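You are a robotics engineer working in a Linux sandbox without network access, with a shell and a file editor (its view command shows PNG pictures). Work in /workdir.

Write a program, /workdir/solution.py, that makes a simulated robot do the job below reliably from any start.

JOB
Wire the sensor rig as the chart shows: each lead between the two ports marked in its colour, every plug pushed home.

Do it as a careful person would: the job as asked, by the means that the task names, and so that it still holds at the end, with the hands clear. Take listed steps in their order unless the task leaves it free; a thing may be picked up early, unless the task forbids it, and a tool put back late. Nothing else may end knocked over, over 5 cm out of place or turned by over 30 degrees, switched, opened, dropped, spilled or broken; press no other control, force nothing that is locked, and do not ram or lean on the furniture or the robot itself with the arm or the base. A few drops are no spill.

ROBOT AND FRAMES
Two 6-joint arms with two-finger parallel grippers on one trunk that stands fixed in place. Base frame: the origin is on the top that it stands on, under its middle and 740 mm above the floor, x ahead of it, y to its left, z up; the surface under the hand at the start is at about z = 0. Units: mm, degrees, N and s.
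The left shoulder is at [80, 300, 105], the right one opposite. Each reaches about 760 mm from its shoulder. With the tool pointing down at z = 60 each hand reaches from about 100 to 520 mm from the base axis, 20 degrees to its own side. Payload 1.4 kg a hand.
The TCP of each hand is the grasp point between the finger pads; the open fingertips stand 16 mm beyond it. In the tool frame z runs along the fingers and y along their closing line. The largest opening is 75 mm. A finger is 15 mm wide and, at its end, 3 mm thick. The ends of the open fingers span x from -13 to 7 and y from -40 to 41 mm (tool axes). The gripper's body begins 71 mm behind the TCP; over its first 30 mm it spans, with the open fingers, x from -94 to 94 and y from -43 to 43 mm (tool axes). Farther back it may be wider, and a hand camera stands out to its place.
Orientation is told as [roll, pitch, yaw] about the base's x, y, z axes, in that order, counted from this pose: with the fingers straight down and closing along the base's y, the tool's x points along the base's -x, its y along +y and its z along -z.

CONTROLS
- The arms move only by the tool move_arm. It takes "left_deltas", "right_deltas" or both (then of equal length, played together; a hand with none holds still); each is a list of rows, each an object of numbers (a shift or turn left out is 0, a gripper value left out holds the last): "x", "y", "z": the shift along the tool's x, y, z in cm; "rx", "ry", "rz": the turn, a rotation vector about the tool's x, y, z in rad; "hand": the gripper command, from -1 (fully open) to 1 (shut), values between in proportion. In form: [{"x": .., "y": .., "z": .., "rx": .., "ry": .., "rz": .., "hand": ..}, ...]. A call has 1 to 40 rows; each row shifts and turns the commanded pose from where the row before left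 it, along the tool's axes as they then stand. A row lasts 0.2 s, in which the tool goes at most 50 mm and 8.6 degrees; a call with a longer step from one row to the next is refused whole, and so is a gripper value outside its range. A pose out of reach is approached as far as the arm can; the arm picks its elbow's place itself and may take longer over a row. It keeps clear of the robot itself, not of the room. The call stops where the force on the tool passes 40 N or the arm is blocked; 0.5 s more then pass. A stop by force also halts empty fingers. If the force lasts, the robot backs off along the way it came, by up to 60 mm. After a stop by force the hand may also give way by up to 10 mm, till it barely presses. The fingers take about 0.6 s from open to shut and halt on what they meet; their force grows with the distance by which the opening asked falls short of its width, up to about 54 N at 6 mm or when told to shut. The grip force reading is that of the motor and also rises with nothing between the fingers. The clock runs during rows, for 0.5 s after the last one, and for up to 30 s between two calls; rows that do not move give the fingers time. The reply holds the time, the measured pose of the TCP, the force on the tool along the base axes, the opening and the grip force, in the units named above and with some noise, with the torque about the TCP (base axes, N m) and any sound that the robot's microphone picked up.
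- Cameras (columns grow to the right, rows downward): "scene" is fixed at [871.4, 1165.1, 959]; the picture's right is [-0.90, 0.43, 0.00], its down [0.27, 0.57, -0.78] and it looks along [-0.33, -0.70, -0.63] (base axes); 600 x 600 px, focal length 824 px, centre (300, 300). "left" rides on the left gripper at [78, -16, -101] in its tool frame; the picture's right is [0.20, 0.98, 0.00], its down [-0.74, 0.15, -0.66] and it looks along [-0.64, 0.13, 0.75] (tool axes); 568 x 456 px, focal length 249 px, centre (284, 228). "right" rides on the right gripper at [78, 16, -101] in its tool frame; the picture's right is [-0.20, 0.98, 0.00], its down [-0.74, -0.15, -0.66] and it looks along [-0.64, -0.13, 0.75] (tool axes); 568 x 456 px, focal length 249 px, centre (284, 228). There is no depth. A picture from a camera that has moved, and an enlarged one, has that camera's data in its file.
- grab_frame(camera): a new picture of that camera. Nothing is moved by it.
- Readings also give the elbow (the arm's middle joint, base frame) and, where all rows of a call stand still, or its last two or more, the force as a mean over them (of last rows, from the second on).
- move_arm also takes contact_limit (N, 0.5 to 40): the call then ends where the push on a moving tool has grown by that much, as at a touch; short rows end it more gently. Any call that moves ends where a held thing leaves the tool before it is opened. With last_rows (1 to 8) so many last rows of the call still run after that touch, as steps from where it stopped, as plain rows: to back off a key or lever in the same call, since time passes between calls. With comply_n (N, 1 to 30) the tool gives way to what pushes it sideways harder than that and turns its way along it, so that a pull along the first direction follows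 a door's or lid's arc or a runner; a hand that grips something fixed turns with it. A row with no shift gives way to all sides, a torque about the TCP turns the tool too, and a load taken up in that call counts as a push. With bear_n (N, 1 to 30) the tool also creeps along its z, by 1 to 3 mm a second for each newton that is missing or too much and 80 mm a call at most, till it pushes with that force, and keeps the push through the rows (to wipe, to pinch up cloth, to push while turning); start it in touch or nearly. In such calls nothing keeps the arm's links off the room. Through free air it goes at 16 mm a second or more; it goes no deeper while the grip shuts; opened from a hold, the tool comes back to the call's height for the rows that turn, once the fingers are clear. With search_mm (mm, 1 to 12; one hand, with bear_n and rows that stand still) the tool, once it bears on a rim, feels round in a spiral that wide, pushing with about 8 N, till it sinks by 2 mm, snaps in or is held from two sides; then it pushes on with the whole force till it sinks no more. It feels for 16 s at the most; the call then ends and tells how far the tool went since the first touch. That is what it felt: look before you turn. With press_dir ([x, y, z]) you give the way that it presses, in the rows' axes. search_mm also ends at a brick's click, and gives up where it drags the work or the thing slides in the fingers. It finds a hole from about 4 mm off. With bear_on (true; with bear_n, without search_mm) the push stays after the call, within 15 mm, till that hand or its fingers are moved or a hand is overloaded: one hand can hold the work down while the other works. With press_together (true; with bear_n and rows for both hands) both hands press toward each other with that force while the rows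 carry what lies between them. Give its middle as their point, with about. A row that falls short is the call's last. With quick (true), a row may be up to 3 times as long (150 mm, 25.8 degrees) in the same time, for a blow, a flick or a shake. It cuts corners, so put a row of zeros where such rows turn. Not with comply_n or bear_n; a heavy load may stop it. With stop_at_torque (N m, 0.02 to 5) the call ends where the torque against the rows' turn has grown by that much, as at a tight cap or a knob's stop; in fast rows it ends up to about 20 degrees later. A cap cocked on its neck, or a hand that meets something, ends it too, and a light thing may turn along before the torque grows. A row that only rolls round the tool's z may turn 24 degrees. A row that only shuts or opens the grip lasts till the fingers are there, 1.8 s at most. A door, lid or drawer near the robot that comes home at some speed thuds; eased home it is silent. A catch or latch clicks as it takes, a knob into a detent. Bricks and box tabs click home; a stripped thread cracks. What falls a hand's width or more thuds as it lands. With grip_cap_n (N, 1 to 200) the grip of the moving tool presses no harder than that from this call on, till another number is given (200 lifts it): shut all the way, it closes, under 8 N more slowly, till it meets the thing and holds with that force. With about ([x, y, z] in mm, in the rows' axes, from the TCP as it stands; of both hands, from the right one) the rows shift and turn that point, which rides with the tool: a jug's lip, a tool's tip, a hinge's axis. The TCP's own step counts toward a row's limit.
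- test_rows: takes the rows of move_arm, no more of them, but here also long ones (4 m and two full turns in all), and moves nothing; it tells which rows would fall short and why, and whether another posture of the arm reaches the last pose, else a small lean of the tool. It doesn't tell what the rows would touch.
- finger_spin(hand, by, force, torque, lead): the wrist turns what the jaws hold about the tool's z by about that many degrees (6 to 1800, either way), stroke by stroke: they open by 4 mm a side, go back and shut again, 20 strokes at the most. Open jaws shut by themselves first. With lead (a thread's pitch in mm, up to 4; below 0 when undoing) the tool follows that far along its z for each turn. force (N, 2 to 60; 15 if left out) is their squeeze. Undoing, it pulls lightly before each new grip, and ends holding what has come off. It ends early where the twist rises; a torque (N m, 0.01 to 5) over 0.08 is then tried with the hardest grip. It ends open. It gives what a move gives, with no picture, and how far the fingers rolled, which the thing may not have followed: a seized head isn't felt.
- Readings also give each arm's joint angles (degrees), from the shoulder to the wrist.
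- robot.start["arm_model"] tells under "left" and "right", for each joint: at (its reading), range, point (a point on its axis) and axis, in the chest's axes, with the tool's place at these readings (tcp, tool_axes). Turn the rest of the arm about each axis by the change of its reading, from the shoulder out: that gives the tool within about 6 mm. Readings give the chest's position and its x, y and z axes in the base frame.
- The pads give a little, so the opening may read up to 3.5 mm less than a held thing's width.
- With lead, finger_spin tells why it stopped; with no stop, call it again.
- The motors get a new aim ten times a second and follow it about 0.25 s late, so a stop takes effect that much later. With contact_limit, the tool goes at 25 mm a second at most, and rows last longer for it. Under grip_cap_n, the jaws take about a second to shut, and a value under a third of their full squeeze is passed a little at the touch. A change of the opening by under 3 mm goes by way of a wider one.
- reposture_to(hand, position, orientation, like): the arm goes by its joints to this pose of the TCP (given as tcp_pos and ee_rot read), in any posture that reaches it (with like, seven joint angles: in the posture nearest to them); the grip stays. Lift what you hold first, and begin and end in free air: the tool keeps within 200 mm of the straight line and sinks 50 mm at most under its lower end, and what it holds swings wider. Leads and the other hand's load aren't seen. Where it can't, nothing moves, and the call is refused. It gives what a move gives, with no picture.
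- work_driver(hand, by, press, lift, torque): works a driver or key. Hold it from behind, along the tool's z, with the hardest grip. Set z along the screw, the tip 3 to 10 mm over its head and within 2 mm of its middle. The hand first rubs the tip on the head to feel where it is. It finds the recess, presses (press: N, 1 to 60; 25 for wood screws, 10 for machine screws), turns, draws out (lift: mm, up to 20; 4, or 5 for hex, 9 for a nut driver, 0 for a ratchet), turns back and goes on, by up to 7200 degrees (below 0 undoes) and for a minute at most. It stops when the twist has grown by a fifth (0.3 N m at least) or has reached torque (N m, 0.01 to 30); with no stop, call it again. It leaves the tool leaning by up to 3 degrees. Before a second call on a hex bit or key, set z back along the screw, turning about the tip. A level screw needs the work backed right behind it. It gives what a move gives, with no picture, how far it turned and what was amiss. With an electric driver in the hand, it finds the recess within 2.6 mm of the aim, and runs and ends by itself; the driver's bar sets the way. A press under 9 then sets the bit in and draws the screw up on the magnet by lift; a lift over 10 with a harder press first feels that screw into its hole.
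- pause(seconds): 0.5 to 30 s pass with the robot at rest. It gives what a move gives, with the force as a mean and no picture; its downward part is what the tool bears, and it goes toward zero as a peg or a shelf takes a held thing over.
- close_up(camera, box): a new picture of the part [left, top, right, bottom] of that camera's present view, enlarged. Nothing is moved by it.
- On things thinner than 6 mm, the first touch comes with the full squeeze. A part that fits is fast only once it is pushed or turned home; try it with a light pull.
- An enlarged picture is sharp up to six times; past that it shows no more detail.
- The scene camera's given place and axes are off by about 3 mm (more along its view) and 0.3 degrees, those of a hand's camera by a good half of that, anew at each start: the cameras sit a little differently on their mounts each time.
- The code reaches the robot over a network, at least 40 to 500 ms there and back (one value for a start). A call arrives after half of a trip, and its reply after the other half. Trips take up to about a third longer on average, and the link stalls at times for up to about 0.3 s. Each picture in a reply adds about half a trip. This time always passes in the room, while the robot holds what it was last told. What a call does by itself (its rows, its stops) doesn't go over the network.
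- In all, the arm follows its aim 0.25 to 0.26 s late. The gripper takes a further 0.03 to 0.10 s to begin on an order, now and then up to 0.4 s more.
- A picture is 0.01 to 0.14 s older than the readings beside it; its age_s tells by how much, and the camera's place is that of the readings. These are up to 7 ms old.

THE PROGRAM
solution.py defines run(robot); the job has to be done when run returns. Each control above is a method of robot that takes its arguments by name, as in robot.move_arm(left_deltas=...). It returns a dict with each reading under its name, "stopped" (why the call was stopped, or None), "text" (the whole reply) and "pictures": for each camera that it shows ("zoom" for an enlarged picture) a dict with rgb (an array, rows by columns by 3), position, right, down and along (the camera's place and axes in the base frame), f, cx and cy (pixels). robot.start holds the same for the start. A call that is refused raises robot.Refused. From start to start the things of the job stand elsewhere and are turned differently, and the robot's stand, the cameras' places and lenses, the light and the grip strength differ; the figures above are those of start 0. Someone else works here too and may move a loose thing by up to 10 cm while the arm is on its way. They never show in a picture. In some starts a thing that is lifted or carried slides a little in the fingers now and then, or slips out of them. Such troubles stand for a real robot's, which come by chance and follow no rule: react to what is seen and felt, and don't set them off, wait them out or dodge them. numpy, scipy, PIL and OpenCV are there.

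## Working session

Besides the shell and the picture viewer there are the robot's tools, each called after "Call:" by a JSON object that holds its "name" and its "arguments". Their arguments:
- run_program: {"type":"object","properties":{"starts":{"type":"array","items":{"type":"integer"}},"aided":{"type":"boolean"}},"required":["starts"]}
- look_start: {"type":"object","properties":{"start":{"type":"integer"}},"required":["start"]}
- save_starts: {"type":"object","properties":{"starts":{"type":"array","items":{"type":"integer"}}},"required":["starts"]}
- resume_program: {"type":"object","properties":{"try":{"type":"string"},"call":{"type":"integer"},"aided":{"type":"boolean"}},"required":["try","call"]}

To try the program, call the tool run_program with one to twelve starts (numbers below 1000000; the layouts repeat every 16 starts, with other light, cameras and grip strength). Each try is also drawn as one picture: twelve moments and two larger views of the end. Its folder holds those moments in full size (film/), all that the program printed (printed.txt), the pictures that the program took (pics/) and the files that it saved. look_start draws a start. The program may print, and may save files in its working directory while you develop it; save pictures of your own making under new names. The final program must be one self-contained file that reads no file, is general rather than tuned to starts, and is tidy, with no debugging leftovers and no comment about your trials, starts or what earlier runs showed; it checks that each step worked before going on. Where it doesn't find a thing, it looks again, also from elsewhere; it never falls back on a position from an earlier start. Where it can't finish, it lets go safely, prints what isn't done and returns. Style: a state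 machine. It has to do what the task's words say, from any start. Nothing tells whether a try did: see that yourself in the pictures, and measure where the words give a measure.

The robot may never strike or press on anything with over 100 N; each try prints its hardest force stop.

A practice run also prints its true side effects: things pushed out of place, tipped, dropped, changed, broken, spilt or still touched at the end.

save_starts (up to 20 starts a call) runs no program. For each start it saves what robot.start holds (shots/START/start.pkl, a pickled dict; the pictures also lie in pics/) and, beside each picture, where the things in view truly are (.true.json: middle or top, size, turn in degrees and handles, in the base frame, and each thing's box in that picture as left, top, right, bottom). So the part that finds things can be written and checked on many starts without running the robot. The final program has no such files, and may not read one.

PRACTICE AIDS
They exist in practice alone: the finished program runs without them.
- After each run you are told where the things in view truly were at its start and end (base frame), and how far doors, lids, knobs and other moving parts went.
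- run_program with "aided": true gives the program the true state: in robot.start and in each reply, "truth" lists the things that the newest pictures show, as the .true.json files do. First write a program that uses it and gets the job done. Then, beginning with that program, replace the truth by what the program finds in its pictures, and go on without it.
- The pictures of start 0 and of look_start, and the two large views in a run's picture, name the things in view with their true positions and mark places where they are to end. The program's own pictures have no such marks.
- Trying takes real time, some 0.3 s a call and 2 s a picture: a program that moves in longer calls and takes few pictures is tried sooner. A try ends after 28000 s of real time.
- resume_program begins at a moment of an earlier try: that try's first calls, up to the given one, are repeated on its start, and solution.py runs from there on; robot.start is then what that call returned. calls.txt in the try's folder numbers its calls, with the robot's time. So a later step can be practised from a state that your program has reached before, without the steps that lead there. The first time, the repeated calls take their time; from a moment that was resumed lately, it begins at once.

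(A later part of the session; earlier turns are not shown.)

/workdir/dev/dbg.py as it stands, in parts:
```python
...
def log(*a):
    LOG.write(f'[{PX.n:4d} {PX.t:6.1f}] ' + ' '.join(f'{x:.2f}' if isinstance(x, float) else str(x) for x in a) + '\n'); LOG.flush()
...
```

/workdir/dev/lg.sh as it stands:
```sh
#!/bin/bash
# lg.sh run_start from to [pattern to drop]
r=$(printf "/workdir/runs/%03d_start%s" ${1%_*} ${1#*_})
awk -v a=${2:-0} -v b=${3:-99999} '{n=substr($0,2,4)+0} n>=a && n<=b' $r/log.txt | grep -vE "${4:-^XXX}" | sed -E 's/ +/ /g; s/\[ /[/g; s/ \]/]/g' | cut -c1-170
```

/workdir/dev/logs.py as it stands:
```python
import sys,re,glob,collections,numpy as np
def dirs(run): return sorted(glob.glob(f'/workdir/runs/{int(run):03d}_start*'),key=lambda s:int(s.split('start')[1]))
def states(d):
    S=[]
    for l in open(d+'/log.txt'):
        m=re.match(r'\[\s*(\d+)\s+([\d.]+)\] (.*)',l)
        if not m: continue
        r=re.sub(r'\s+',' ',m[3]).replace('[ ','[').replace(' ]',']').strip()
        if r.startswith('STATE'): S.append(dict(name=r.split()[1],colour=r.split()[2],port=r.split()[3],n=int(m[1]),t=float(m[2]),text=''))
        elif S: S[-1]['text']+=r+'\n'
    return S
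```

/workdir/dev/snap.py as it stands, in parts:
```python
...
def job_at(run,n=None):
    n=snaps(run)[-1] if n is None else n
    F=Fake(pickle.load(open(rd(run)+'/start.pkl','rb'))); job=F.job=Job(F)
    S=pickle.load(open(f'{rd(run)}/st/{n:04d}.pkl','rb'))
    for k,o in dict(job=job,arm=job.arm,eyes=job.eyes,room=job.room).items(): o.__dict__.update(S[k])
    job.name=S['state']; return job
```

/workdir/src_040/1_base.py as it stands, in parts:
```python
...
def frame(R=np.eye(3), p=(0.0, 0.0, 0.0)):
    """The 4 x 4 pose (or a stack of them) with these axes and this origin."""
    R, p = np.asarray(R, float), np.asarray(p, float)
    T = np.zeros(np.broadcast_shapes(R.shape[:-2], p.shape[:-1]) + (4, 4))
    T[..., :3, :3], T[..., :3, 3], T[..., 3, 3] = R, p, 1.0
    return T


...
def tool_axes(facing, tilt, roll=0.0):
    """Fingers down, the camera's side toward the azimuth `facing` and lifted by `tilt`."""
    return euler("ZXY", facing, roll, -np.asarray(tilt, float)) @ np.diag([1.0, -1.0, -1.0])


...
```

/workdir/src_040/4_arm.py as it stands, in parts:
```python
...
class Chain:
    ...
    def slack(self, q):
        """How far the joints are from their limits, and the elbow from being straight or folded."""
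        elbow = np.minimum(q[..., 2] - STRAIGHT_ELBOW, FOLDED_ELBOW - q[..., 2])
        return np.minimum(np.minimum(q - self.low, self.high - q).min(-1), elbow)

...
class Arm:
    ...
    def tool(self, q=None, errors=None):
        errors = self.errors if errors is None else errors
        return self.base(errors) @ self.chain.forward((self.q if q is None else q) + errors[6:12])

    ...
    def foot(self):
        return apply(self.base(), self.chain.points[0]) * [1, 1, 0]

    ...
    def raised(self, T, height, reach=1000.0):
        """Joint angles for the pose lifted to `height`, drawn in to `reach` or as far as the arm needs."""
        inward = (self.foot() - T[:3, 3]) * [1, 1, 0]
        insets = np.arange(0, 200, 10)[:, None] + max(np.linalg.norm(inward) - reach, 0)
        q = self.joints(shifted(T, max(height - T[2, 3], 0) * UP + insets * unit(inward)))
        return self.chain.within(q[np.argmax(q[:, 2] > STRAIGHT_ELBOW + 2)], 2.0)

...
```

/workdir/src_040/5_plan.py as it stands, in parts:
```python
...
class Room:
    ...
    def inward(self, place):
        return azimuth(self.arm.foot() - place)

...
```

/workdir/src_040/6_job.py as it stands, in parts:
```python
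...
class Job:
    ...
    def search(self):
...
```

Call:
{"name": "run_program", "arguments": {"starts": [0,2], "aided": true}}

```text
start 0: the program ran to its end; ended at 130 s after 72 calls; force stops 0; side effects: none; picture: runs/041_start0/film.png
truly, at the start (base frame, mm): blue lead middle [433.0, 585.0, 3.0]; blue plug middle [380.0, 481.0, 5.0], turned -18.0 degrees; blue plug middle [418.0, 469.0, 5.0], turned -18.0 degrees; yellow lead middle [617.0, 454.0, 3.0]; yellow plug middle [531.0, 371.0, 6.0], turned -37.0 degrees; yellow plug middle [563.0, 347.0, 6.0], turned -37.0 degrees; red lead middle [678.0, 392.0, 3.0]; red plug middle [584.0, 321.0, 6.0], turned -43.0 degrees; red plug middle [613.0, 294.0, 6.0], turned -43.0 degrees; green lead middle [10.0, 70.0, 3.0]; green plug middle [90.0, 171.0, 7.0], turned -47.0 degrees; green plug middle [117.0, 141.0, 7.0], turned -47.0 degrees; purple lead middle [98.0, -18.0, 3.0]; purple plug middle [206.0, 29.0, 5.0], turned -76.0 degrees; purple plug middle [215.0, -10.0, 5.0], turned -76.0 degrees; orange lead middle [145.0, -150.0, 3.0]
truly, at the end (base frame, mm): blue lead middle [433.0, 585.0, 3.0]; blue plug middle [371.0, 484.0, 5.0], turned -22.0 degrees; blue plug middle [423.0, 467.0, 5.0], turned -16.0 degrees; yellow lead middle [617.0, 455.0, 3.0]; yellow plug middle [531.0, 371.0, 6.0], turned -37.0 degrees; yellow plug middle [562.0, 348.0, 6.0], turned -36.0 degrees; red lead middle [678.0, 392.0, 3.0]; red plug middle [584.0, 321.0, 6.0], turned -43.0 degrees; red plug middle [613.0, 294.0, 6.0], turned -43.0 degrees; green lead middle [10.0, 71.0, 3.0]; green plug middle [89.0, 171.0, 7.0], turned -48.0 degrees; green plug middle [113.0, 146.0, 7.0],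 turned -44.0 degrees; purple lead middle [99.0, -20.0, 3.0]; purple plug middle [205.0, 30.0, 5.0], turned -75.0 degrees; purple plug middle [218.0, -16.0, 5.0], turned -76.0 degrees; orange lead middle [145.0, -150.0, 3.0]
blue extra 0 high 10.9 11.5 moved out 6.3 turn 1
yellow extra 0 high 11.9 10.4 moved out 3.1 turn 1
purple extra 8 high 12.3 12.9 moved out 6.0 turn 0
orange extra 8 high 4.8 6.3 moved out -3.1 turn 1
green extra 0 high 2.5 2.9 moved out -5.7 turn 3

start 2: the program ran to its end; ended at 134 s after 70 calls; force stops 0; side effects: none; picture: runs/041_start2/film.png
truly, at the start (base frame, mm): blue lead middle [447.0, 497.0, 3.0]; blue plug middle [351.0, 429.0, 5.0], turned -45.0 degrees; blue plug middle [379.0, 401.0, 5.0], turned -45.0 degrees; yellow lead middle [610.0, 438.0, 3.0]; yellow plug middle [525.0, 354.0, 6.0], turned -36.0 degrees; yellow plug middle [557.0, 330.0, 6.0], turned -36.0 degrees; red lead middle [684.0, 408.0, 3.0]; red plug middle [610.0, 316.0, 6.0], turned -29.0 degrees; red plug middle [644.0, 296.0, 6.0], turned -29.0 degrees; green lead middle [11.0, 127.0, 3.0]; green plug middle [119.0, 195.0, 7.0], turned -67.0 degrees; green plug middle [135.0, 158.0, 7.0], turned -67.0 degrees; purple lead middle [111.0, -49.0, 3.0]; purple plug middle [197.0, 32.0, 5.0], turned -56.0 degrees; purple plug middle [219.0, -1.0, 5.0], turned -56.0 degrees; orange lead middle [190.0, -115.0, 3.0]
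truly, at the end (base frame, mm): blue lead middle [447.0, 497.0, 3.0]; blue plug middle [343.0, 437.0, 5.0], turned -51.0 degrees; blue plug middle [383.0, 397.0, 5.0], turned -44.0 degrees; yellow lead middle [611.0, 438.0, 3.0]; yellow plug middle [524.0, 354.0, 6.0], turned -36.0 degrees; yellow plug middle [558.0, 330.0, 6.0], turned -37.0 degrees; red lead middle [684.0, 408.0, 3.0]; red plug middle [610.0, 316.0, 6.0], turned -29.0 degrees; red plug middle [644.0, 296.0, 6.0], turned -29.0 degrees; green lead middle [9.0, 130.0, 3.0]; green plug middle [112.0, 211.0, 7.0], turned -60.0 degrees; green plug middle [131.0, 165.0, 7.0], turned -63.0 degrees; purple lead middle [111.0, -48.0, 3.0]; purple plug middle [197.0, 32.0, 5.0], turned -56.0 degrees; purple plug middle [218.0, 1.0, 5.0], turned -57.0 degrees; orange lead middle [191.0, -115.0, 3.0]
blue extra 0 high 10.8 11.0 moved out 6.3 turn 1
yellow extra 0 high 12.4 9.4 moved out 0.9 turn 0
purple extra 8 high 12.2 13.9 moved out 2.5 turn -1
orange extra 8 high 2.9 4.5 moved out -4.5 turn 4
green extra 0 high 2.3 5.3 moved out -6.3 turn 4
```

```bash
cd /workdir/dev && cat > pk.py <<'EOF'
import re, sys, glob, numpy as np
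rows = []
for run in sys.argv[1:]:
  for d in sorted(glob.glob(f'/workdir/runs/{int(run):03d}_start*')):
    L = open(d + '/log.txt').read().split('\n'); tag = f"{run}_{d.split('start')[-1]}"
    idx = [i for i, l in enumerate(L) if 'STATE' in l]
    for a, i in enumerate(idx):
        if 'STATE pick' not in L[i]: continue
        seg = L[i:idx[a + 1]] if a + 1 < len(idx) else L[i:]
        g = [k for k, l in enumerate(seg) if re.search(r'grip 0.00 60.00', l)]
        if not g: continue
        m = re.search(r'el (\S+) roll (\S+) err \[\s*(\S+)\s+(\S+)\s+(\S+)\s*\]', seg[g[0] - 1])
        if not m: continue
        o = float(seg[g[0]].split('->')[1]); h = [re.search(r'phi \S+>(\S+) c \[\s*(\S+)\s+(\S+)\s+(\S+)\s*\]', l) for l in seg if ' held v' in l]
        nxt = [L[j].split('STATE ')[1].split()[0] for j in idx[a + 1:a + 4]]
        colour = L[i].split()[-2]; n = int(L[i][1:5])
        phi, cx, cz = (float(h[0][1]), float(h[0][2]), float(h[0][4])) if h else (np.nan,) * 3
        th = None
        if nxt[:1] == ['turn'] and a + 2 < len(idx):
            th = [re.search(r'q (\S+) phi \S+>(\S+) c \[\s*(\S+)\s+(\S+)\s+(\S+)\s*\]', l) for l in L[idx[a + 1]:idx[a + 2]] if ' held v' in l]
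            th = th and tuple(round(float(th[0][k])) for k in (2, 3, 5))
        rows.append((float(m[5]), tag, n, colour, o, float(m[1]), phi, cx - 12 * np.sin(np.radians(phi)), cz - 12 * np.cos(np.radians(phi)), nxt[:2], th))
rows.sort(key=lambda r: r[0])
for lo, hi in ((-9, 1), (1, 2), (2, 3), (3, 4), (4, 5), (5, 6.5), (6.5, 8), (8, 30)):
    R = [r for r in rows if lo <= r[0] < hi]; T = [r for r in R if r[9][0] == 'turn']
    print(f'err {lo}..{hi}: n {len(R)} empty {sum(r[9][0] == "search" for r in R)} turns {len(T)} ok {sum(r[9][1:] == ["line_up"] for r in T)} lost {sum(r[9][1:] in (["back_off"], ["lost"]) for r in T)} pivot z {np.nanmean([r[8] for r in R]):.1f} sd {np.nanstd([r[8] for r in R]):.1f}')
T = [r for r in rows if r[9][0] == 'turn']
for k, name, bins in ((8, 'pivot z', (0, 10, 12, 14, 16, 18, 40)), (7, 'pivot x', (-30, -7, -5, -3, -1, 1, 20)), (6, 'phi', (0, 75, 83, 90, 110))):
    for lo, hi in zip(bins, bins[1:]):
        R = [r for r in T if lo <= r[k] < hi]; print(f'{name} {lo}..{hi}: turns {len(R)} ok {sum(r[9][1:] == ["line_up"] for r in R)} lost {sum(r[9][1:] in (["back_off"], ["lost"]) for r in R)}')
print('failed turns'); [print(r[1], r[2], r[3], f'err {r[0]} o {r[4]} phi {r[6]:.0f} pivot {r[7]:.0f},{r[8]:.0f}', r[9][1:], r[10]) for r in T if r[9][1:] != ['line_up']]
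for c in ('red', 'green', 'yellow', 'orange', 'blue', 'purple'):
    A = np.array([r[10] for r in T if r[3] == c and r[10]]); print(c, len(A), np.percentile(A, [10, 50, 90], axis=0).T.round().tolist())
EOF
python3 pk.py 40
```

```text
err -9..1: n 40 empty 2 turns 32 ok 26 lost 3 pivot z 10.1 sd 1.7
err 1..2: n 34 empty 0 turns 31 ok 26 lost 2 pivot z 12.2 sd 2.9
err 2..3: n 31 empty 0 turns 24 ok 21 lost 1 pivot z 12.2 sd 2.6
err 3..4: n 27 empty 1 turns 19 ok 15 lost 2 pivot z 12.9 sd 1.7
err 4..5: n 19 empty 0 turns 13 ok 12 lost 0 pivot z 13.3 sd 1.8
err 5..6.5: n 14 empty 2 turns 9 ok 8 lost 1 pivot z 13.7 sd 1.7
err 6.5..8: n 12 empty 4 turns 7 ok 5 lost 1 pivot z 14.8 sd 2.4
err 8..30: n 20 empty 17 turns 2 ok 1 lost 1 pivot z 18.9 sd 4.9
pivot z 0..10: turns 32 ok 26 lost 3
pivot z 10..12: turns 33 ok 29 lost 3
pivot z 12..14: turns 28 ok 27 lost 1
pivot z 14..16: turns 33 ok 27 lost 1
pivot z 16..18: turns 10 ok 5 lost 2
pivot z 18..40: turns 1 ok 0 lost 1
pivot x -30..-7: turns 13 ok 9 lost 0
pivot x -7..-5: turns 27 ok 22 lost 3
pivot x -5..-3: turns 48 ok 41 lost 4
pivot x -3..-1: turns 35 ok 31 lost 2
pivot x -1..1: turns 10 ok 7 lost 2
pivot x 1..20: turns 4 ok 4 lost 0
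phi 0..75: turns 13 ok 10 lost 1
phi 75..83: turns 16 ok 13 lost 1
phi 83..90: turns 78 ok 66 lost 7
phi 90..110: turns 30 ok 25 lost 2
failed turns
40_5 412 blue err -0.9 o 15.9 phi 86 pivot -5,12 ['back_off'] []
40_5 653 purple err -0.3 o 8.4 phi 63 pivot -7,9 ['back_off'] []
40_8 274 green err -0.2 o 12.6 phi 76 pivot -5,9 ['lay_down'] (-21, 30, 21)
40_3 251 yellow err 0.3 o 9.3 phi 83 pivot -2,9 ['back_off'] []
40_8 372 green err 0.3 o 12.7 phi 86 pivot -5,10 ['lay_down'] (47, -10, 22)
40_5 601 purple err 0.9 o 8.5 phi 86 pivot -8,7 ['turn'] (30, -2, 21)
40_3 415 blue err 1.5 o 16.1 phi 87 pivot -8,15 ['turn'] (37, -2, 21)
40_8 688 blue err 1.6 o 15.8 phi 80 pivot -1,14 ['turn'] (29, 1, 26)
40_4 511 blue err 1.7 o 16.2 phi 68 pivot -3,15 ['turn'] (28, -3, 28)
40_3 527 purple err 1.8 o 15.8 phi 85 pivot -4,15 ['back_off'] []
40_8 80 red err 1.8 o 9.9 phi 84 pivot -4,13 ['back_off'] []
40_1 495 blue err 2.3 o 16.2 phi 87 pivot -6,16 ['turn'] (29, -4, 24)
40_8 248 green err 2.6 o 12.4 phi 77 pivot -3,9 ['lost'] (14, 6, 12)
40_9 458 purple err 2.6 o 15.7 phi 66 pivot -2,16 ['lay_down'] (29, -10, 18)
40_1 432 blue err 3.1 o 15.8 phi 99 pivot -3,16 ['turn'] (26, -4, 27)
40_8 478 yellow err 3.2 o 9.5 phi 84 pivot -4,11 ['back_off'] []
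40_9 489 purple err 3.5 o 17.9 phi 84 pivot -5,11 ['back_off'] []
40_3 677 purple err 3.6 o 15.9 phi 94 pivot -10,12 ['turn'] (32, -8, 21)
40_0 511 purple err 4.3 o 16.0 phi 96 pivot -9,17 ['turn'] (29, -8, 20)
40_9 263 orange err 5.9 o 9.2 phi 87 pivot -0,16 ['back_off'] []
40_1 192 yellow err 7.4 o 9.0 phi 96 pivot -0,17 ['back_off'] []
40_1 211 yellow err 7.6 o 9.5 phi 86 pivot -3,17 ['lay_down'] (-12, 16, 15)
40_4 414 blue err 10.0 o 15.4 phi 100 pivot -6,24 ['back_off'] []
red 20 [[3.0, 14.0, 20.0], [-2.0, -1.0, 2.0], [15.0, 18.0, 22.0]]
green 24 [[-3.0, -1.0, 8.0], [-5.0, -2.0, 7.0], [12.0, 15.0, 19.0]]
yellow 21 [[1.0, 13.0, 18.0], [-2.0, 2.0, 6.0], [15.0, 18.0, 21.0]]
orange 20 [[4.0, 9.0, 13.0], [-2.0, 0.0, 3.0], [11.0, 13.0, 14.0]]
blue 19 [[18.0, 23.0, 29.0], [-7.0, -6.0, -2.0], [22.0, 25.0, 28.0]]
purple 23 [[6.0, 18.0, 29.0], [-10.0, -7.0, -2.0], [15.0, 21.0, 24.0]]
```

```bash
cd /workdir/dev && cat > pu.py <<'EOF'
import re, sys, glob, numpy as np
rows = []
for run in sys.argv[1:]:
  for d in sorted(glob.glob(f'/workdir/runs/{int(run):03d}_start*')):
    L = open(d + '/log.txt').read().split('\n'); tag = f"{run}_{d.split('start')[-1]}"
    idx = [i for i, l in enumerate(L) if 'STATE' in l] + [len(L)]
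    for a, i in enumerate(idx[:-4]):
        if 'STATE line_up' not in L[i] or 'STATE push' not in L[idx[a + 2]]: continue
        h = [re.search(r'q (\S+) phi \S+>(\S+) c \[\s*(\S+)\s+(\S+)\s+(\S+)\s*\].* o (\S+) .*?(T .*)?$', l) for l in L[i:idx[a + 1]] if ' held v' in l][0]
        seg = L[idx[a + 2]:idx[a + 3]]; tips = [np.array(re.search(r'tip \[(.*)\]', l)[1].split(), float) for l in seg if re.search(r' (seek|press) ', l)]
        ok = any('snap' in l for l in seg); port = int(L[i].split()[-1]); first = 'STATE push' not in L[idx[a - 1]]
        pl = [l for l in L[i:idx[a + 1]] if ' port [' in l]
        rows.append((tag, int(L[i][1:5]), L[i].split()[-2], port, first, ok, float(h[1]), float(h[2]), float(h[3]), float(h[5]), float(h[6]), tips, h[7], pl[0].split('port')[1] if pl else ''))
for name, cs in (('usb', ('blue', 'purple')), ('sync', ('yellow', 'orange')), ('power', ('red',)), ('jack', ('green',))):
    for lo, hi in ((-30, 0), (0, 10), (10, 20), (20, 26), (26, 45)):
        R = [r for r in rows if r[2] in cs and lo <= r[7] < hi and r[4]]
        if R: print(name, lo, hi, 'n', len(R), 'ok', sum(r[5] for r in R), 'jam', sum((not r[5]) and r[11][-1][2] < -4 for r in R if r[11]))
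for r in rows:
    if not r[5]: print(*r[:4], 'first' if r[4] else 'again', f'q{r[6]} phi {r[7]:.0f} c {r[8]:.0f},{r[9]:.0f} o {r[10]}', r[11] and r[11][0].tolist(), r[12], r[13][:28])
EOF
python3 pu.py 40
```

```text
usb 0 10 n 4 ok 2 jam 0
usb 10 20 n 11 ok 8 jam 0
usb 20 26 n 18 ok 15 jam 0
usb 26 45 n 3 ok 3 jam 0
sync -30 0 n 1 ok 0 jam 0
sync 0 10 n 16 ok 13 jam 1
sync 10 20 n 21 ok 18 jam 1
sync 20 26 n 3 ok 2 jam 0
power -30 0 n 2 ok 2 jam 0
power 0 10 n 3 ok 3 jam 0
power 10 20 n 12 ok 12 jam 0
power 20 26 n 2 ok 2 jam 0
power 26 45 n 1 ok 1 jam 0
jack -30 0 n 12 ok 12 jam 0
jack 0 10 n 9 ok 8 jam 0
40_0 556 purple 0 first q0.58 phi 14 c -5,8 o 15.8 [-3.5, 6.2, -2.9] T dz 1.9 dxy [10. -1.] tilt 2.2/18  [([0.8, 0.5], 0.51)]
40_1 473 blue 6 first q1.0 phi 5 c -14,20 o 16.1 [1.4, 4.8, -1.2] T dz -5.4 dxy [-21.   5.] tilt 2.3/2  [([1.3, 0.9], 0.86)]
40_2 261 yellow 7 first q0.83 phi 22 c -3,23 o 9.8 [-1.4, 2.4, -1.4] T dz -1.4 dxy [ 3. 11.] tilt 2.0/3  []
40_2 271 yellow 7 again q0.5 phi 25 c -1,21 o 9.7 [-2.3, 0.4, -9.6] T dz -0.1 dxy [ 4. 11.] tilt 3.8/5  []
40_2 420 blue 6 first q0.64 phi 24 c -6,29 o 15.8 [-3.6, 8.6, -4.6] T dz -5.1 dxy [-5. 10.] tilt 1.2/1  [([1.0, -0.4], 0.57)]
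40_2 430 blue 6 again q0.67 phi 23 c -6,28 o 15.8 [0.0, 3.9, -1.7] T dz -4.8 dxy [-4. 10.] tilt 0.7/2  [([1.0, -0.3], 0.64)]
40_2 440 blue 6 again q0.68 phi 24 c -6,28 o 15.8 [-2.9, 7.3, -4.2] T dz -4.4 dxy [-4. 10.] tilt 0.7/2  [([1.0, -0.0], 0.63)]
40_3 279 yellow 1 first q1.0 phi 6 c 4,20 o 9.6 [0.4, 0.6, -7.9] T dz -1.0 dxy [-5.  5.] tilt 13.8/3  []
40_3 490 purple 10 first q1.0 phi 20 c -11,30 o 16.0 [0.2, 2.0, -1.4] T dz -7.5 dxy [-1.  8.] tilt 2.5/1  [([-0.6, 0.1], 0.87)]
40_3 561 purple 0 first q0.5 phi 24 c -8,28 o 16.1 [-0.8, 4.5, -2.2] T dz -4.3 dxy [-17.   4.] tilt 2.4/3  [([-0.4, 2.1], 0.6)]
40_3 627 purple 0 first q1.0 phi 15 c -8,17 o 8.7 [3.2, 11.1, -1.5] T dz -2.8 dxy [-12.   8.] tilt 1.6/2  []
40_3 637 purple 0 again q1.0 phi 11 c -6,13 o 8.7 [0.9, 2.6, -5.6] T dz -0.1 dxy [-12.   5.] tilt 3.0/1  [([-0.7, -0.0], 0.53)]
40_5 261 yellow 1 first q1.0 phi 1 c 0,7 o 9.4 [-0.8, 1.5, 3.8] T dz 12.1 dxy [-1.  5.] tilt 0.6/2  [([0.7, 0.1], 0.87)]
40_5 308 orange 5 first q0.73 phi 20 c 5,14 o 9.4 [0.6, 0.9, -1.1] T dz 5.6 dxy [-18.   5.] tilt 3.9/5  [([-0.8, 1.2], 0.78)]
40_5 565 purple 0 first q1.0 phi 4 c 4,6 o 8.6 [-0.8, 9.8, 7.7] T dz 10.6 dxy [-9. -7.] tilt 1.7/7  [([-1.2, -0.6], 0.57)]
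40_6 229 yellow 1 first q1.0 phi -2 c 8,16 o 9.2 [4.2, 0.6, -1.2] T dz 8.8 dxy [-1.  2.] tilt 8.4/26  [([2.0, -0.0], 0.66)]
40_6 237 yellow 1 again q1.0 phi 6 c 4,22 o 9.1 [-0.2, -0.4, -8.9] T dz 0.9 dxy [-4.  1.] tilt 7.9/19  [([1.1, 0.2], 0.78)]
40_7 285 orange 5 first q1.0 phi 6 c -1,14 o 9.7 [0.4, 3.2, -1.3] T none  [([0.2, 0.9], 0.7)]
40_7 514 purple 0 first q0.83 phi 24 c -11,22 o 8.3 [0.1, 3.6, -2.9] T dz -2.3 dxy [-0. -2.] tilt 0.5/2  [([-0.5, -0.5], 0.54)]
40_7 523 purple 0 again q1.0 phi 11 c -11,17 o 8.3 [-0.2, 6.0, -2.7] T dz 2.6 dxy [ 1. -4.] tilt 12.1/2  [([0.8, 0.4], 0.66)]
40_8 327 green 4 first q0.5 phi 1 c 19,18 o 13.5 [2.9, 2.4, -1.9] T dz 4.1 dxy [-15.  -1.] tilt 7.6/17  [([2.2, 0.3], 0.88)]
40_8 337 green 4 again q0.67 phi -1 c 24,24 o 13.2 [-0.1, 2.0, -1.5] T dz 0.6 dxy [-20.  -3.] tilt 2.3/20  [([-0.2, 1.0], 0.76)]
40_8 647 orange 11 first q1.0 phi 11 c 3,15 o 9.7 [0.1, 2.8, -1.0] T dz 5.4 dxy [-1. -6.] tilt 0.6/4  [([-0.4, 0.4], 0.86)]
40_9 304 orange 11 first q1.0 phi 10 c -1,13 o 10.0 [2.4, 1.3, -11.4] T none  [([0.0, 0.3], 0.89)]
40_9 318 orange 11 again q1.0 phi 10 c -3,15 o 9.8 [0.2, 0.9, -11.2] T none  [([-1.0, 0.3], 0.58)]
40_9 332 orange 11 again q1.0 phi 9 c -1,13 o 9.7 [0.9, 10.2, 1.5] T none  [([-1.1, -0.1], 0.58)]
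```

```bash
cd /workdir && for s in 0 3 5 7 2; do n=$(grep -n "STATE search purple 0" runs/040_start$s/log.txt | head -1 | sed 's/.*\[ *\([0-9]*\) .*/\1/'); echo "== $s"; dev/sm.sh 40_$s $((n+5)) 720 -t | head -c 3300; done; sed -n 1,40p dev/hv.py
```

```text
== 0
L424:.96(258,34,6;148) H429:85>86c8,16[88.5/89] W(149,72;170,-23) H445:20>14c-4,24[22.0/24] @445LINE_UP H447:14>14c-5,25[0.8/2] @447TOUCH *snap* seek[0. 2.8 -9.2] 
@454 818s SEARCH purple 0 L456:.17(226,-15,5;-138) L459:.34(108,-25,16;-145 r87) L460:.27(162,29,16;55 r89) L461:.32(109,-25,16;-145 r88) L462:.17(182,70,8;77 r82) L465:.67(210,-32,8;-136 r86) @465PICK L467:.81(209,-30,8;-135 r84) H472:86>84c8,11[89.0/90] W(153,-78;180,-22) H487:20>16c-9,17[25.3/26] @487LINE_UP @488BACK_OFF !SHORT left hand out of reach, approached as far as the arm can row 1 (row 1: joint 4 at its end (1 is at the s! H492:q0.09 16>24c-13,23[9.9/2] @492LOST @492LAY_DOWN ->(282,-139;-51) @496PICK L498:.18(224,-69,8;-70 r89) 
@498 891s SEARCH purple 0 L501:.67(239,-66,16;113 e-25 r-58) @501PICK L503:.59(247,-69,5;116) 
@508 913s SEARCH purple 0 L511:.86(255,-102,6;-169) @511PICK L513:.95(257,-101,6;-169) H518:95>96c3,15[88.9/90] W(153,-78;-170,-44) H539:20>29c-8,20[38.3/38] W(175,-74;180,-5) H556:20>15c-7,8[24.9/8] @556LINE_UP H558:q0.58 15>14c-5,8[2.2/18] @558TOUCH seek[-3.5 6.2 -2.9] press[-5.6 4.7 -0.1] @566LINE_UP @566LAY_DOWN ->(-140,-202;-119) @570PICK L572:.00(-158,-217,5;0) 
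@572 1036s SEARCH purple 0 L575:.32(-74,-7,13;-82) L576:.60(-52,-138,10;34 r-77) @576PICK L578:.75(-51,-136,11;31 e-9 r-78) H583:84>89c7,12[85.7/90] W(153,-78;180,-27) H600:20>25c-11,16[33.0/36] @600LINE_UP H602:q0.67 25>26c-11,17[1.2/3] @602TOUCH *snap* seek[-0.2 3.1 -9.4] 
 @609INSPECT S2:.75/-0.3 S8:.00/1.5 S9:.83/-0.4 S4:.71/-0.2 S1:.74/0. S7:.90/-0.2 S5:.83/-0.3 S11:.73/2.3 S6:.90/0.4 S3:.55/0.4 S10:.90/0. S0:.74/0.2 S8:.19/0.6 S3:.67/-0.1 S8:.21/-0.1 S8:.19/1.1 @629RETAKE seek[-0.1 2.3 -16.1] press[1.1 3. -15.] press[2.1 3.5 -15.2] seek[3.8 3.6 -15.5] press[2.4 3.1 -15.3] press[2.4 3.3 -15.3] *pop* @641LINE_UP
== 3
L468:.94(232,62,6;158) H473:85>86c6,15[89.4/90] W(149,72;170,-24) H490:20>18c-7,25[26.4/26] @490LINE_UP H492:18>20c-11,30[2.5/1] @492TOUCH seek[0.2 2. -1.4] press[-2.3 2.6 0.1] @500LINE_UP H502:20>16c-7,24[3.8/3] @502TOUCH *snap* seek[2.3 -0. -9.3] 
@510 798s SEARCH purple 0 L512:.57(101,-54,45;-142) @512PICK L514:.20(118,-43,45;172) 
@514 803s SEARCH purple 0 L517:.89(196,12,5;65) @517PICK L519:.84(195,13,5;65) @523LAY_DOWN ->(307,44;164) @527PICK L529:.62(299,36,11;25 e21 r-16) L531:.96(295,34,7;32) H536:85>85c8,16[88.8/90] W(149,72;170,-23) !SHORT left hand out of reach, approached as far as the arm can row 10 (row 10: joint 6 at its end (1 is at the! @537BACK_OFF H541:85>95c5,18[101.3/92] W(153,-78;-160,-39) H561:20>22c-7,27[29.9/29] @561LINE_UP H563:q0.50 22>24c-8,28[2.4/3] @563TOUCH seek[-0.8 4.5 -2.2] press[-2.6 0.1 0.8] @571LINE_UP H573:q0.20 23>22c-6,26[1.9/3] @573LOST @573LAY_DOWN ->(-138,-176;-123) @577PICK L579:.00(-157,-191,5;0) 
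@579 923s SEARCH purple 0 L583:.41(47,-138,5;121) L584:.62(96,-63,51;41 e-10 r-80) @584PICK L586:.17(75,-52,48;-7 r90) 
@586 937s SEARCH purple 0 L589:.94(32,-133,14;88 e-26 r53) @589PICK L591:.54(36,-134,16;89 e-43 r41) 
@596 958s SEARCH purple 0 L599:.81(35,-137,14;86 e-24 r56) @599PICK L601:.86(37,-141,9;92 r78) H606:93>92c4,10[93.1/66] W(153,-78;-170,-44) H627:20>16c-7,16[23.8/22] @627LINE_UP H629:16>15c-8,17[1.6/2] @629TOUCH seek[3.2 11.1 -1.5] press[1.1 12.9 0.9] @637LINE_UP H639:15>11c-6,13[3.0/1] @639TOUCH seek[0.9 2.6 -5.6] press[0.8 3. -5.9] seek[-0.4 1.9 -7.5] press[0.2 2.8 -5.8] press[0.6 3.2 -4.8] @652LINE_UP H654:11>-4c4,11[14.6/3] @654LAY_DOWN ->(-97,-236;66) @658PICK L660:.00(-117,-255,5;0) 
@660 1103s SEARCH purple 0 L663:.78(-83,-166,11;148 e7 r54) @663PICK L665:.50(-82,-166,11;148 e8 r60) @669LAY_DOWN ->(-37,-208;77) @673PICK L675:.36(-29,-203,8;-73 r89) @675PUT_ASIDE 
@675 1135s SEARCH purple 0 L677:.69(-16,-207,11;-5 r-49) @677PICK L679:.78(-16,-198,11;-178 e7 r57) L681:.80(-15,-199,5;-177) H686:95>94c2,11[93.7/109] W(153,-78;-160,-39) H707:20>32c-8,21[39.9/39]
== 5
L474:.97(234,89,6;159) H479:85>87c9,13[90.3/90] W(149,72;170,-25) H496:20>11c-4,22[19.6/22] @496LINE_UP H498:11>13c-4,21[1.4/2] @498TOUCH *snap* seek[0.3 3.1 -9.5] 
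@506 866s SEARCH purple 0 L510:.40(182,24,8;83 r89) L511:.24(85,-52,48;157 r88) L514:.31(181,34,5;83) L515:.26(244,-95,9;-80 r-48) L520:.81(182,25,13;84 r-82) @520PICK L522:.81(182,27,10;82 r-85) @526LAY_DOWN ->(328,-12;144) @530PICK L532:.89(328,-16,9;25 r89) 
@537 922s SEARCH purple 0 L540:.70(322,-21,9;23 r89) @540PICK L542:.86(322,-23,9;23 r81) H546:70>66c10,13[88.7/89] W(153,-66;180,-10) H565:20>6c4,6[14.4/22] @565LINE_UP H567:6>4c4,6[1.7/7] @567TOUCH seek[-0.8 9.8 7.7] press[-2.7 11.9 10.2] @575LINE_UP H577:q0.33 4>-5c9,10[8.9/9] @577LOST @577LAY_DOWN ->(-121,-214;-85) @581PICK L583:.00(-110,-201,5;-140) 
@583 1016s SEARCH purple 0 L586:.80(-86,-189,12;148 e-16 r36) @586PICK L588:.79(-86,-190,12;147 e-18 r33) @592LAY_DOWN ->(-149,-166;51) @596PICK L598:.19(-137,-168,9;-68 r90) 
@598 1046s SEARCH purple 0 L601:.76(-155,-153,9;161 r78) @601PICK L603:.80(-152,-153,8;162 r78) H608:86>86c4,7[96.3/116] W(-153,-66;20,-24) H628:20>30c-2,21[38.9/43] W(-175,-74;0,-5) H649:20>46c-11,15[56.4/60] @649LAY_DOWN ->(-199,-143;-92) @653PICK L655:.65(-176,-137,8;-6 r85) L657:.82(-172,-137,8;-6 r86) H662:64>63c4,14[87.6/99] W(-153,-78;0,-7) @674BACK_OFF
== 7
L430:.91(225,89,6;-179) H435:85>88c11,15[90.5/91] W(149,72;170,-26) H453:20>4c-2,23[12.4/16] @453LINE_UP H455:3>4c-2,23[0.4/4] @455TOUCH *snap* seek[-0.4 0.2 -9.4] 
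@463 709s SEARCH purple 0 L467:.43(182,23,9;86 r84) L468:.44(182,23,8;85 r83) L471:.21(185,-1,5;123) L472:.13(137,18,13;1) L473:.31(182,19,8;85 r87) L474:.25(124,20,16;-9 r90) L479:.60(180,16,16;-92 r78) @479PICK L481:.72(181,22,9;86 r87) @485LAY_DOWN ->(307,25;161) @489PICK L491:.87(310,23,9;36 r89) H496:84>84c8,13[89.4/88] W(149,72;170,-22) H514:20>24c-10,21[32.2/30] @514LINE_UP H516:24>24c-11,22[0.5/2] @516TOUCH seek[0.1 3.6 -2.9] press[0.7 1.9 0.5] @523LINE_UP H525:24>11c-11,17[12.1/2] @525TOUCH seek[-0.2 6. -2.7] press[-2. 6.3 0.6] @533LINE_UP H535:11>24c-11,23[13.6/11] @535TOUCH *snap* seek[1.2 -0.3 -8.8] 
 @543INSPECT S2:.32/0.3 S8:.00/0. S4:.40/-0.2 S9:.39/-0.2 S7:.36/-0.6 S1:.61/-0.3 S5:.28/-0.5 S11:.47/-0.6 S6:.60/2.4 S3:.46/0.6 S10:.34/3.1 S0:.33/2.6 S2:.62/-0.7 S8:.19/-0.4 S4:.68/-0.3 S9:.87/-0.2 S7:.60/-0.9 S5:.62/-0.6 S11:.83/0.7 S3:.69/-0.4 S10:.63/1.4 S0:.49/-0.3 S8:.18/-3. S0:.32/-2. S8:.17/0.2 S0:.45/0.3 @573RETAKE seek[1.6 2.2 -9.1] press[0.6 1. -8.4] press[0.2 1.2 -8.2] seek[0.8 2.3 -9.] press[0.2 1.2 -7.8] press[-0.3 0.9 -7.8] *pop* @587LINE_UP H589:10>9c-1,16[1.5/0] @589TOUCH *snap* seek[0. 1.8 -9.2] 
 @597INSPECT S2:.33/0.3 S8:.00/0. S4:.42/-0.2 S9:.39/-0.2 S7:.34/-0.9 S1:.73/-0.4 S5:.53/-0.5 S11:.47/-0.6 S3:.45/0.7 S10:.35/2.9 S0:.65/2.6 S6:.41/-0.9 S2:.60/-0.3 S8:.21/0.3 S4:.66/0.3 S9:.87/0.4 S7:.64/-0.1 S5:.62/0.3 S11:.83/1.4 S3:.62/0.2 S10:.63/2. S6:.92/-0.7 S8:.21/-2.3 S8:.19/0.1 @625RETAKE seek[1.5 2. -7.1] press[1. 0. -5.4] press[0.2 -0.3 -5.3] seek[0.2 2.5 -6.7] press[-1.1 0.8 -5.1] press[-1.6 0.5 -4.6] *pop* @639LINE_UP H641:10>8c5,18[2.9/6] @641TOUCH *snap* seek[-0.2 1. -5.] 
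 @649INSPECT S2:.37/0.2 S8:.00/0. S4:.42/-0.2 S9:.39/-0.2 S7:.36/-0.6 S1:.71/0. S5:.26/-0.5 S11:.47/-0.6 S3:.45/0.7 S10:.37/3.3 S6:.66/-0.3 S0:.50/0.8 S2:.62/-0.1 S8:.19/0. S4:.66/0.2 S9:.87/0.3 S7:.63/-0.5 S5:.61/0.1 S11:.83/1.5 S3:.69/0.2 S10:.58/2.2 S0:.67/0.4 S8:.17/-3.2 S8:.19/-0.1 @677RETAKE seek[-0.1 0.6 -8.8] press[-1. 0.9 -8.] press[-0.4 1.1 -7.9] seek[-0.7 1.1 -7.8] press[-0.4 1.6 -7.1] press[-0.7 1.7 -6.9] *pop* @689LINE_UP H691:10>11c-1,17[1.6/3] @691TOUCH *snap* seek[0.1 1.3 -9.3] 
 @699INSPECT S2:.38/0.1 S8:.00/0. S4:.42/-0.2 S9:.39/-0.7 S7:.35/-0.6 S1:.66/-0.1 S5:.24/-1. S11:.48/-0.5 S3:.46/0.6 S6:.66/-0.3 S0:.75/1.4 S10:.46/1.9 S2:.60/5.1 S8:.21/-0. S4:.71/0.2 S9:.83/0.2 S7:.68/-0.4 S5:.67/0.2 S11:.83/1.1
== 2
L501:.96(247,30,6;166) H506:85>86c8,17[89.4/91] W(153,-78;180,-25) H522:20>21c-8,22[29.1/28] @522LINE_UP H524:q0.70 21>21c-8,22[0.4/1] @524TOUCH *snap* seek[1.8 1.5 -9.3] 
@530 1049s SEARCH purple 0 L532:.85(187,2,5;65) @532PICK L534:.78(189,3,13;69 e-17 r-65) @538LAY_DOWN ->(326,6;158) @542PICK L544:.59(326,0,9;29 r89) @545BACK_OFF 
@548 1089s SEARCH purple 0 L551:.66(325,-4,9;28 r-88) @551PICK L553:.92(325,-7,9;28 r89) H558:q0.67 64>65c8,17[91.0/94] W(153,-66;180,-9) H574:20>-0c-2,11[8.7/35] @574LINE_UP @574LAY_DOWN ->(-78,-251;69) @578PICK L580:.44(-63,-236,18;-105 e41 r-10) 
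@580 1162s SEARCH purple 0 @580LAST_INSPECT S2:.85/0. S8:.45/2.9 S9:.54/3.2 S4:.55/-0.7 S1:.84/-0.1 S7:.55/-0.2 S5:.89/-0.3 S11:.94/-0.2 S6:.50/0.5 S3:.79/-0.3 S10:.86/0.9 S8:.19/-0.6 S9:.70/0.5 S4:.68/-0.2 S6:.69/-0.4 S8:.18/-0.3 S8:.18/0.7
from vw import *
import re
from logs import states
ims=[];labels=[]
for a in sys.argv[3:]:
    run,ns=a.split(':')
    for n in map(int,ns.split(',')):
        v=load(run,n); d=v.d; kind=PORT_KINDS[d['port']]; im=v.rgb.copy()
        f=fit_held_plug(v,paint_map(v.rgb,d['colour'],10),kind,d['tool'],d['held'],np.array((5,3,2,.7)))
        T=d['tool']@f.pose; draw(im,v,T,kind)
        cv2.circle(im,tuple(v.project(PORTS[d['port']]).astype(int)),3,(0,255,0),1)
        ims.append(im); labels.append(f'{run}:{n} {plug_angle(f.pose):.0f} {f.pose[:3,3].round()}')
sheet(ims,int(sys.argv[1]),labels=labels,h=int(sys.argv[2]))
```

```bash
cd /workdir/dev && python3 hv.py 4 400 40_0:487,492,600,602 40_3:627,629,639,654 40_5:565,567,628,649 40_7:514,516,525 40_2:574 && echo ok
```

```text
ok
```

View /workdir/v/a.png

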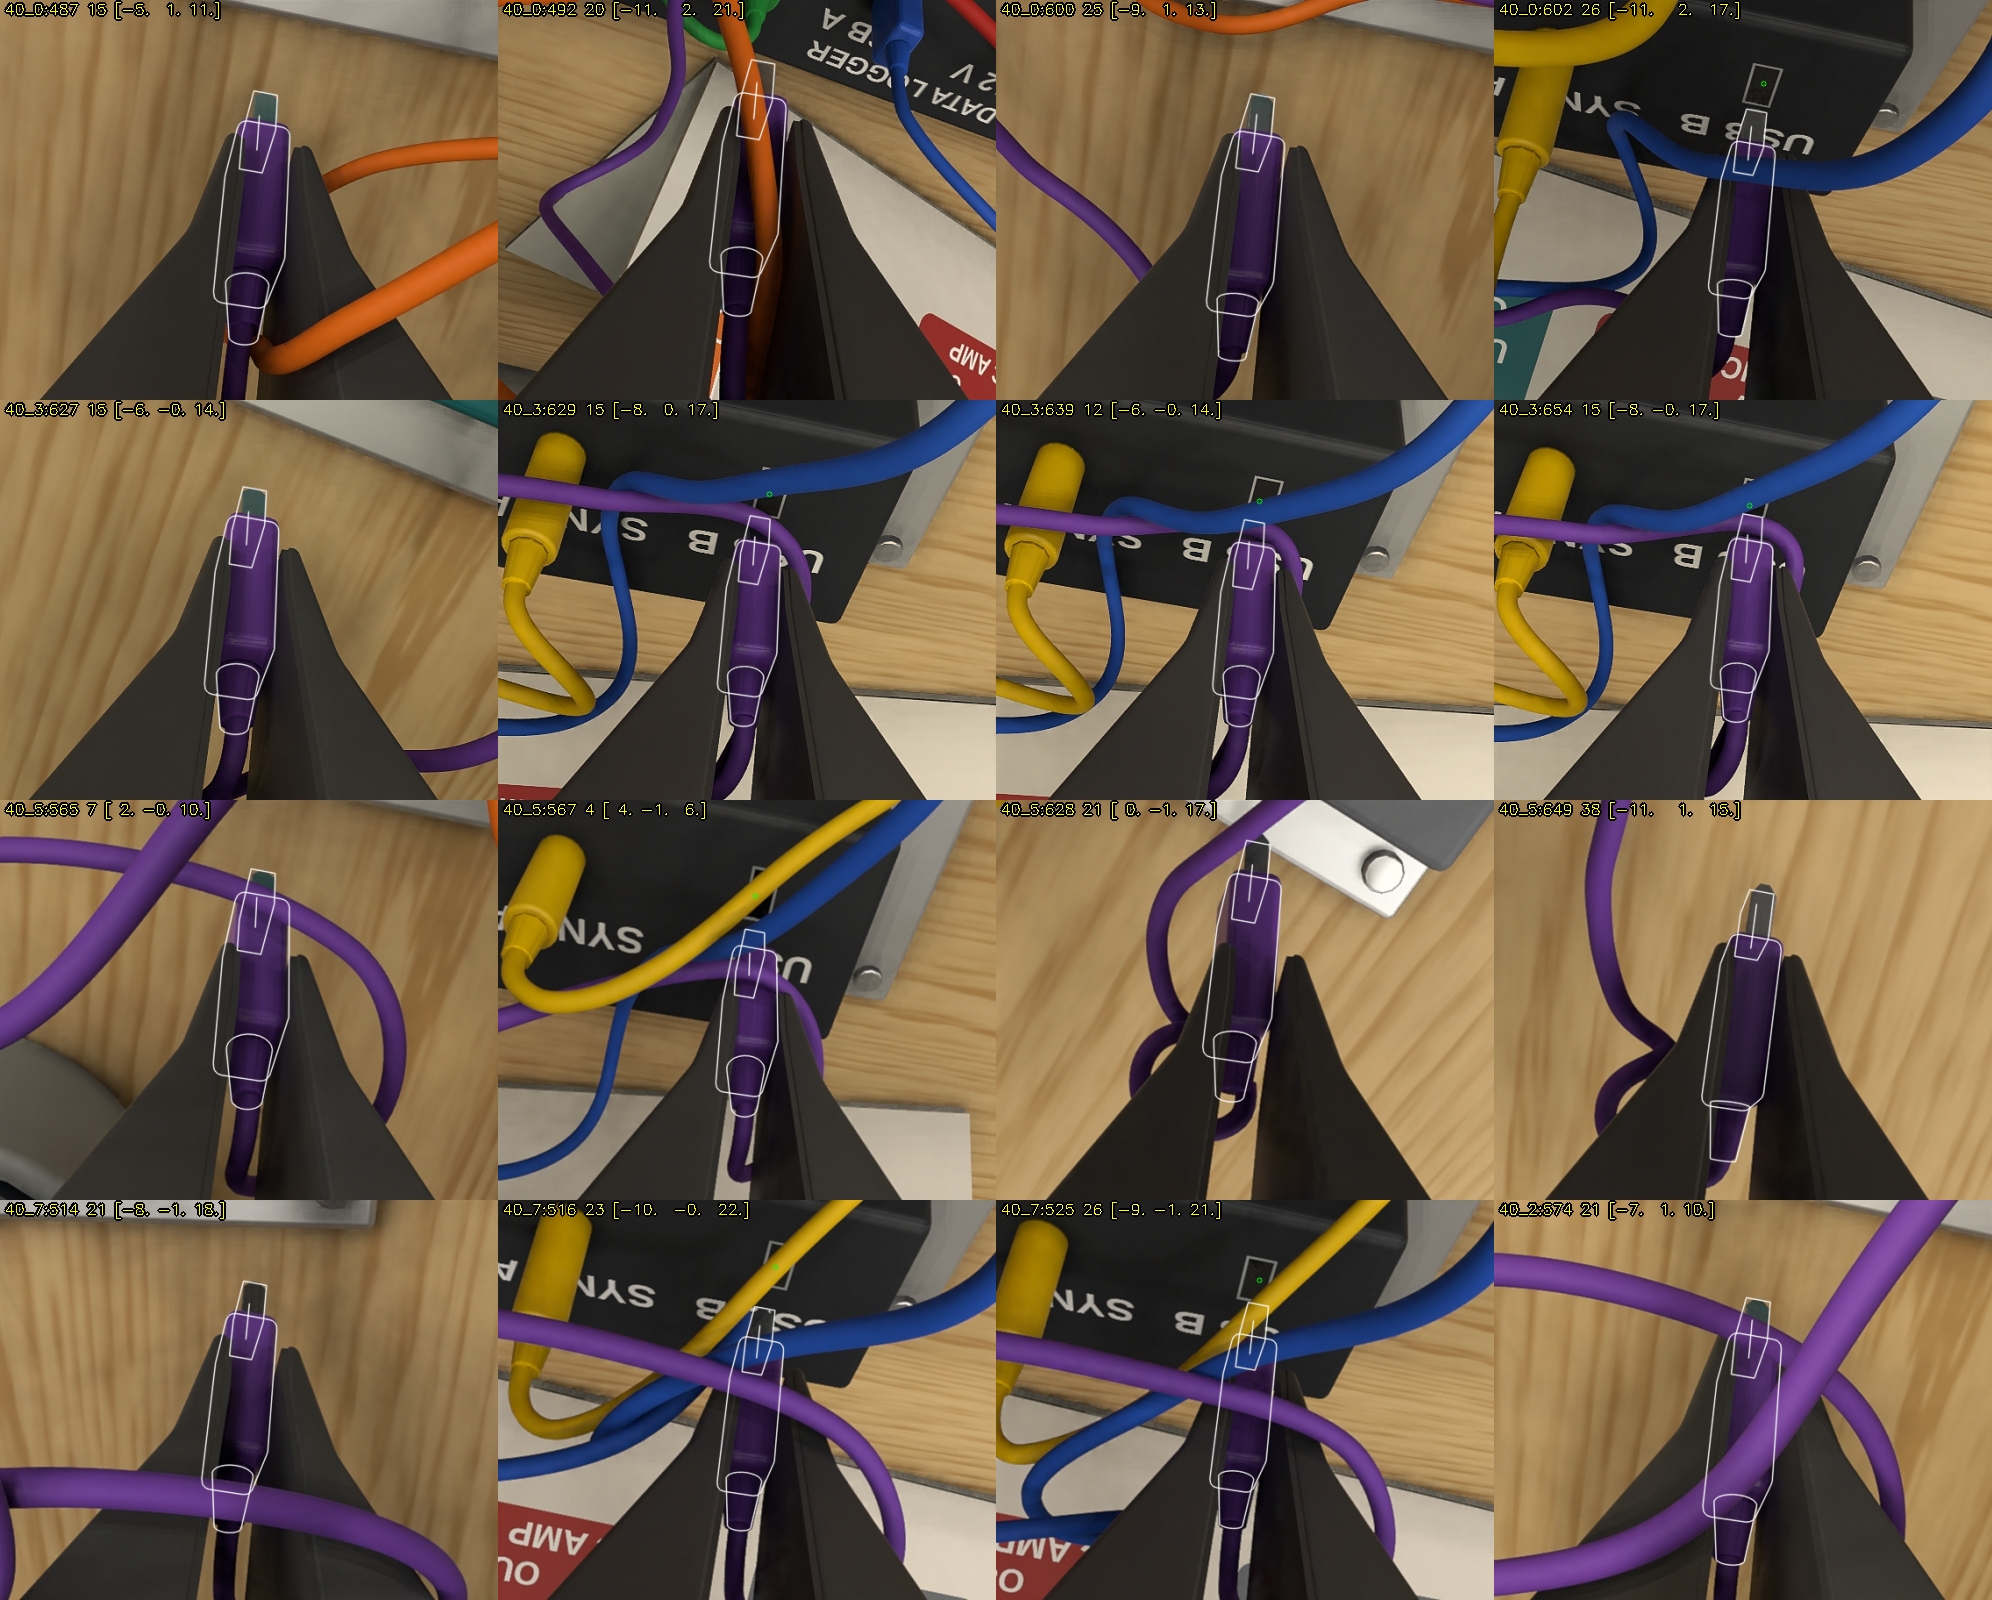

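```bash
cd /workdir && cat runs/0[34]*_start*/log.txt | grep -o 'heard .*' | sort | uniq -c | sort -rn; for d in runs/040_start*; do echo $d snaps $(grep -c 'heard.*snap' $d/log.txt) pops $(grep -c 'heard.*pop' $d/log.txt) $(cat $d/printed.txt | tail -1 | cut -c1-9); done; cd dev; cat snap.py; cat > t1.py <<'EOF'
from snap import *
job = job_at('40_8', 107); arm, room = job.arm, job.room
print(arm.foot())
for place in [(-150, 98), (-120, 45), (0, 0), (120, 45), (-250, -120), (250, -60), (-100, -200)]:
    p = np.array([*place, 0.]); out = []
    for tilt in (-30, -45, -60, -75):
        for h in (400, 480):
            q = arm.raised(frame(tool_axes(room.inward(p), tilt), p), h); T = arm.tool(q)
            out.append(f'{tilt}/{h}: d{np.linalg.norm(T[:2, 3] - p[:2]):.0f} z{T[2, 3]:.0f} s{arm.chain.slack(q):.0f}')
    print(place, ' | '.join(out))
EOF
python3 t1.py
```

```text
    277 heard snap
      9 heard pop
      3 heard thud
      1 heard pop, thud
runs/040_start0 snaps 12 pops 1 plugs 11
runs/040_start1 snaps 12 pops 1 plugs 11
runs/040_start2 snaps 11 pops 0 plugs 11
runs/040_start3 snaps 11 pops 0 plugs 11
runs/040_start4 snaps 13 pops 1 plugs 12
runs/040_start5 snaps 11 pops 0 plugs 11
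runs/040_start6 snaps 12 pops 0 plugs 12
runs/040_start7 snaps 15 pops 3 plugs 11
runs/040_start8 snaps 7 pops 0 plugs 7 s
runs/040_start9 snaps 11 pops 0 plugs 11
"""load a snapshot into a Job on a kinematic stand-in for the robot"""
from vw import *
import time
class Fake:
    class Refused(Exception): pass
    def __init__(s,start): s.start=start; s.job=None; s.n=0
    def move_arm(s,left_deltas=None,**k):
        A=s.job.arm; s.n+=1
        for r in left_deltas:
            assert np.linalg.norm([r.get(a,0) for a in 'xyz'])<=5 and np.linalg.norm([r.get(a,0) for a in ('rx','ry','rz')])<=0.1501
        T=A.aim
        return dict(stopped=None,left_tcp_pos=T[:3,3],left_ee_rot=Rotation.from_matrix(T[:3,:3]@TOOL_DOWN).as_euler('xyz',degrees=True),left_opening=A.opening,left_contact_force=[0,0,0],text='')
def pp(T): return f'{T[:3,3].round()} az {azimuth(T[:3,0]):.0f} el {np.degrees(np.arcsin(T[2,0])):.0f} roll {np.degrees(np.arcsin(T[2,1])):.0f}'
def snaps(run): return sorted(int(os.path.basename(f)[:4]) for f in glob.glob(rd(run)+'/st/*.pkl'))
def job_at(run,n=None):
    n=snaps(run)[-1] if n is None else n
    F=Fake(pickle.load(open(rd(run)+'/start.pkl','rb'))); job=F.job=Job(F)
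    S=pickle.load(open(f'{rd(run)}/st/{n:04d}.pkl','rb'))
    for k,o in dict(job=job,arm=job.arm,eyes=job.eyes,room=job.room).items(): o.__dict__.update(S[k])
    job.name=S['state']; return job
[  38.12 -289.65    0.  ]
(-150, 98) -30/400: d10 z349 s-20 | -30/480: d6 z374 s-20 | -45/400: d127 z427 s2 | -45/480: d21 z397 s-20 | -60/400: d0 z400 s5 | -60/480: d23 z425 s-20 | -75/400: d0 z400 s43 | -75/480: d20 z480 s2
(-120, 45) -30/400: d48 z385 s-20 | -30/480: d32 z406 s-20 | -45/400: d68 z427 s2 | -45/480: d12 z431 s-20 | -60/400: d0 z400 s23 | -60/480: d6 z449 s-20 | -75/400: d0 z400 s52 | -75/480: d0 z480 s13
(0, 0) -30/400: d88 z432 s-20 | -30/480: d74 z447 s-20 | -45/400: d13 z427 s2 | -45/480: d47 z473 s-20 | -60/400: d0 z400 s21 | -60/480: d21 z494 s-20 | -75/400: d0 z400 s45 | -75/480: d0 z480 s23
(120, 45) -30/400: d63 z400 s-20 | -30/480: d47 z420 s-20 | -45/400: d48 z427 s2 | -45/480: d24 z445 s-20 | -60/400: d0 z400 s24 | -60/480: d4 z464 s-20 | -75/400: d0 z400 s51 | -75/480: d0 z480 s18
(-250, -120) -30/400: d68 z406 s-20 | -30/480: d52 z425 s-20 | -45/400: d38 z427 s2 | -45/480: d29 z450 s-20 | -60/400: d0 z400 s24 | -60/480: d8 z470 s-20 | -75/400: d0 z400 s50 | -75/480: d0 z480 s19
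(250, -60) -30/400: d79 z420 s-20 | -30/480: d64 z437 s-20 | -45/400: d7 z427 s2 | -45/480: d39 z462 s-20 | -60/400: d0 z400 s23 | -60/480: d15 z483 s-20 | -75/400: d0 z400 s48 | -75/480: d0 z480 s22
(-100, -200) -30/400: d133 z506 s-20 | -30/480: d126 z510 s-20 | -45/400: d50 z447 s2 | -45/480: d88 z533 s-20 | -60/400: d0 z400 s7 | -60/480: d49 z552 s-20 | -75/400: d0 z400 s26 | -75/480: d0 z480 s10
```

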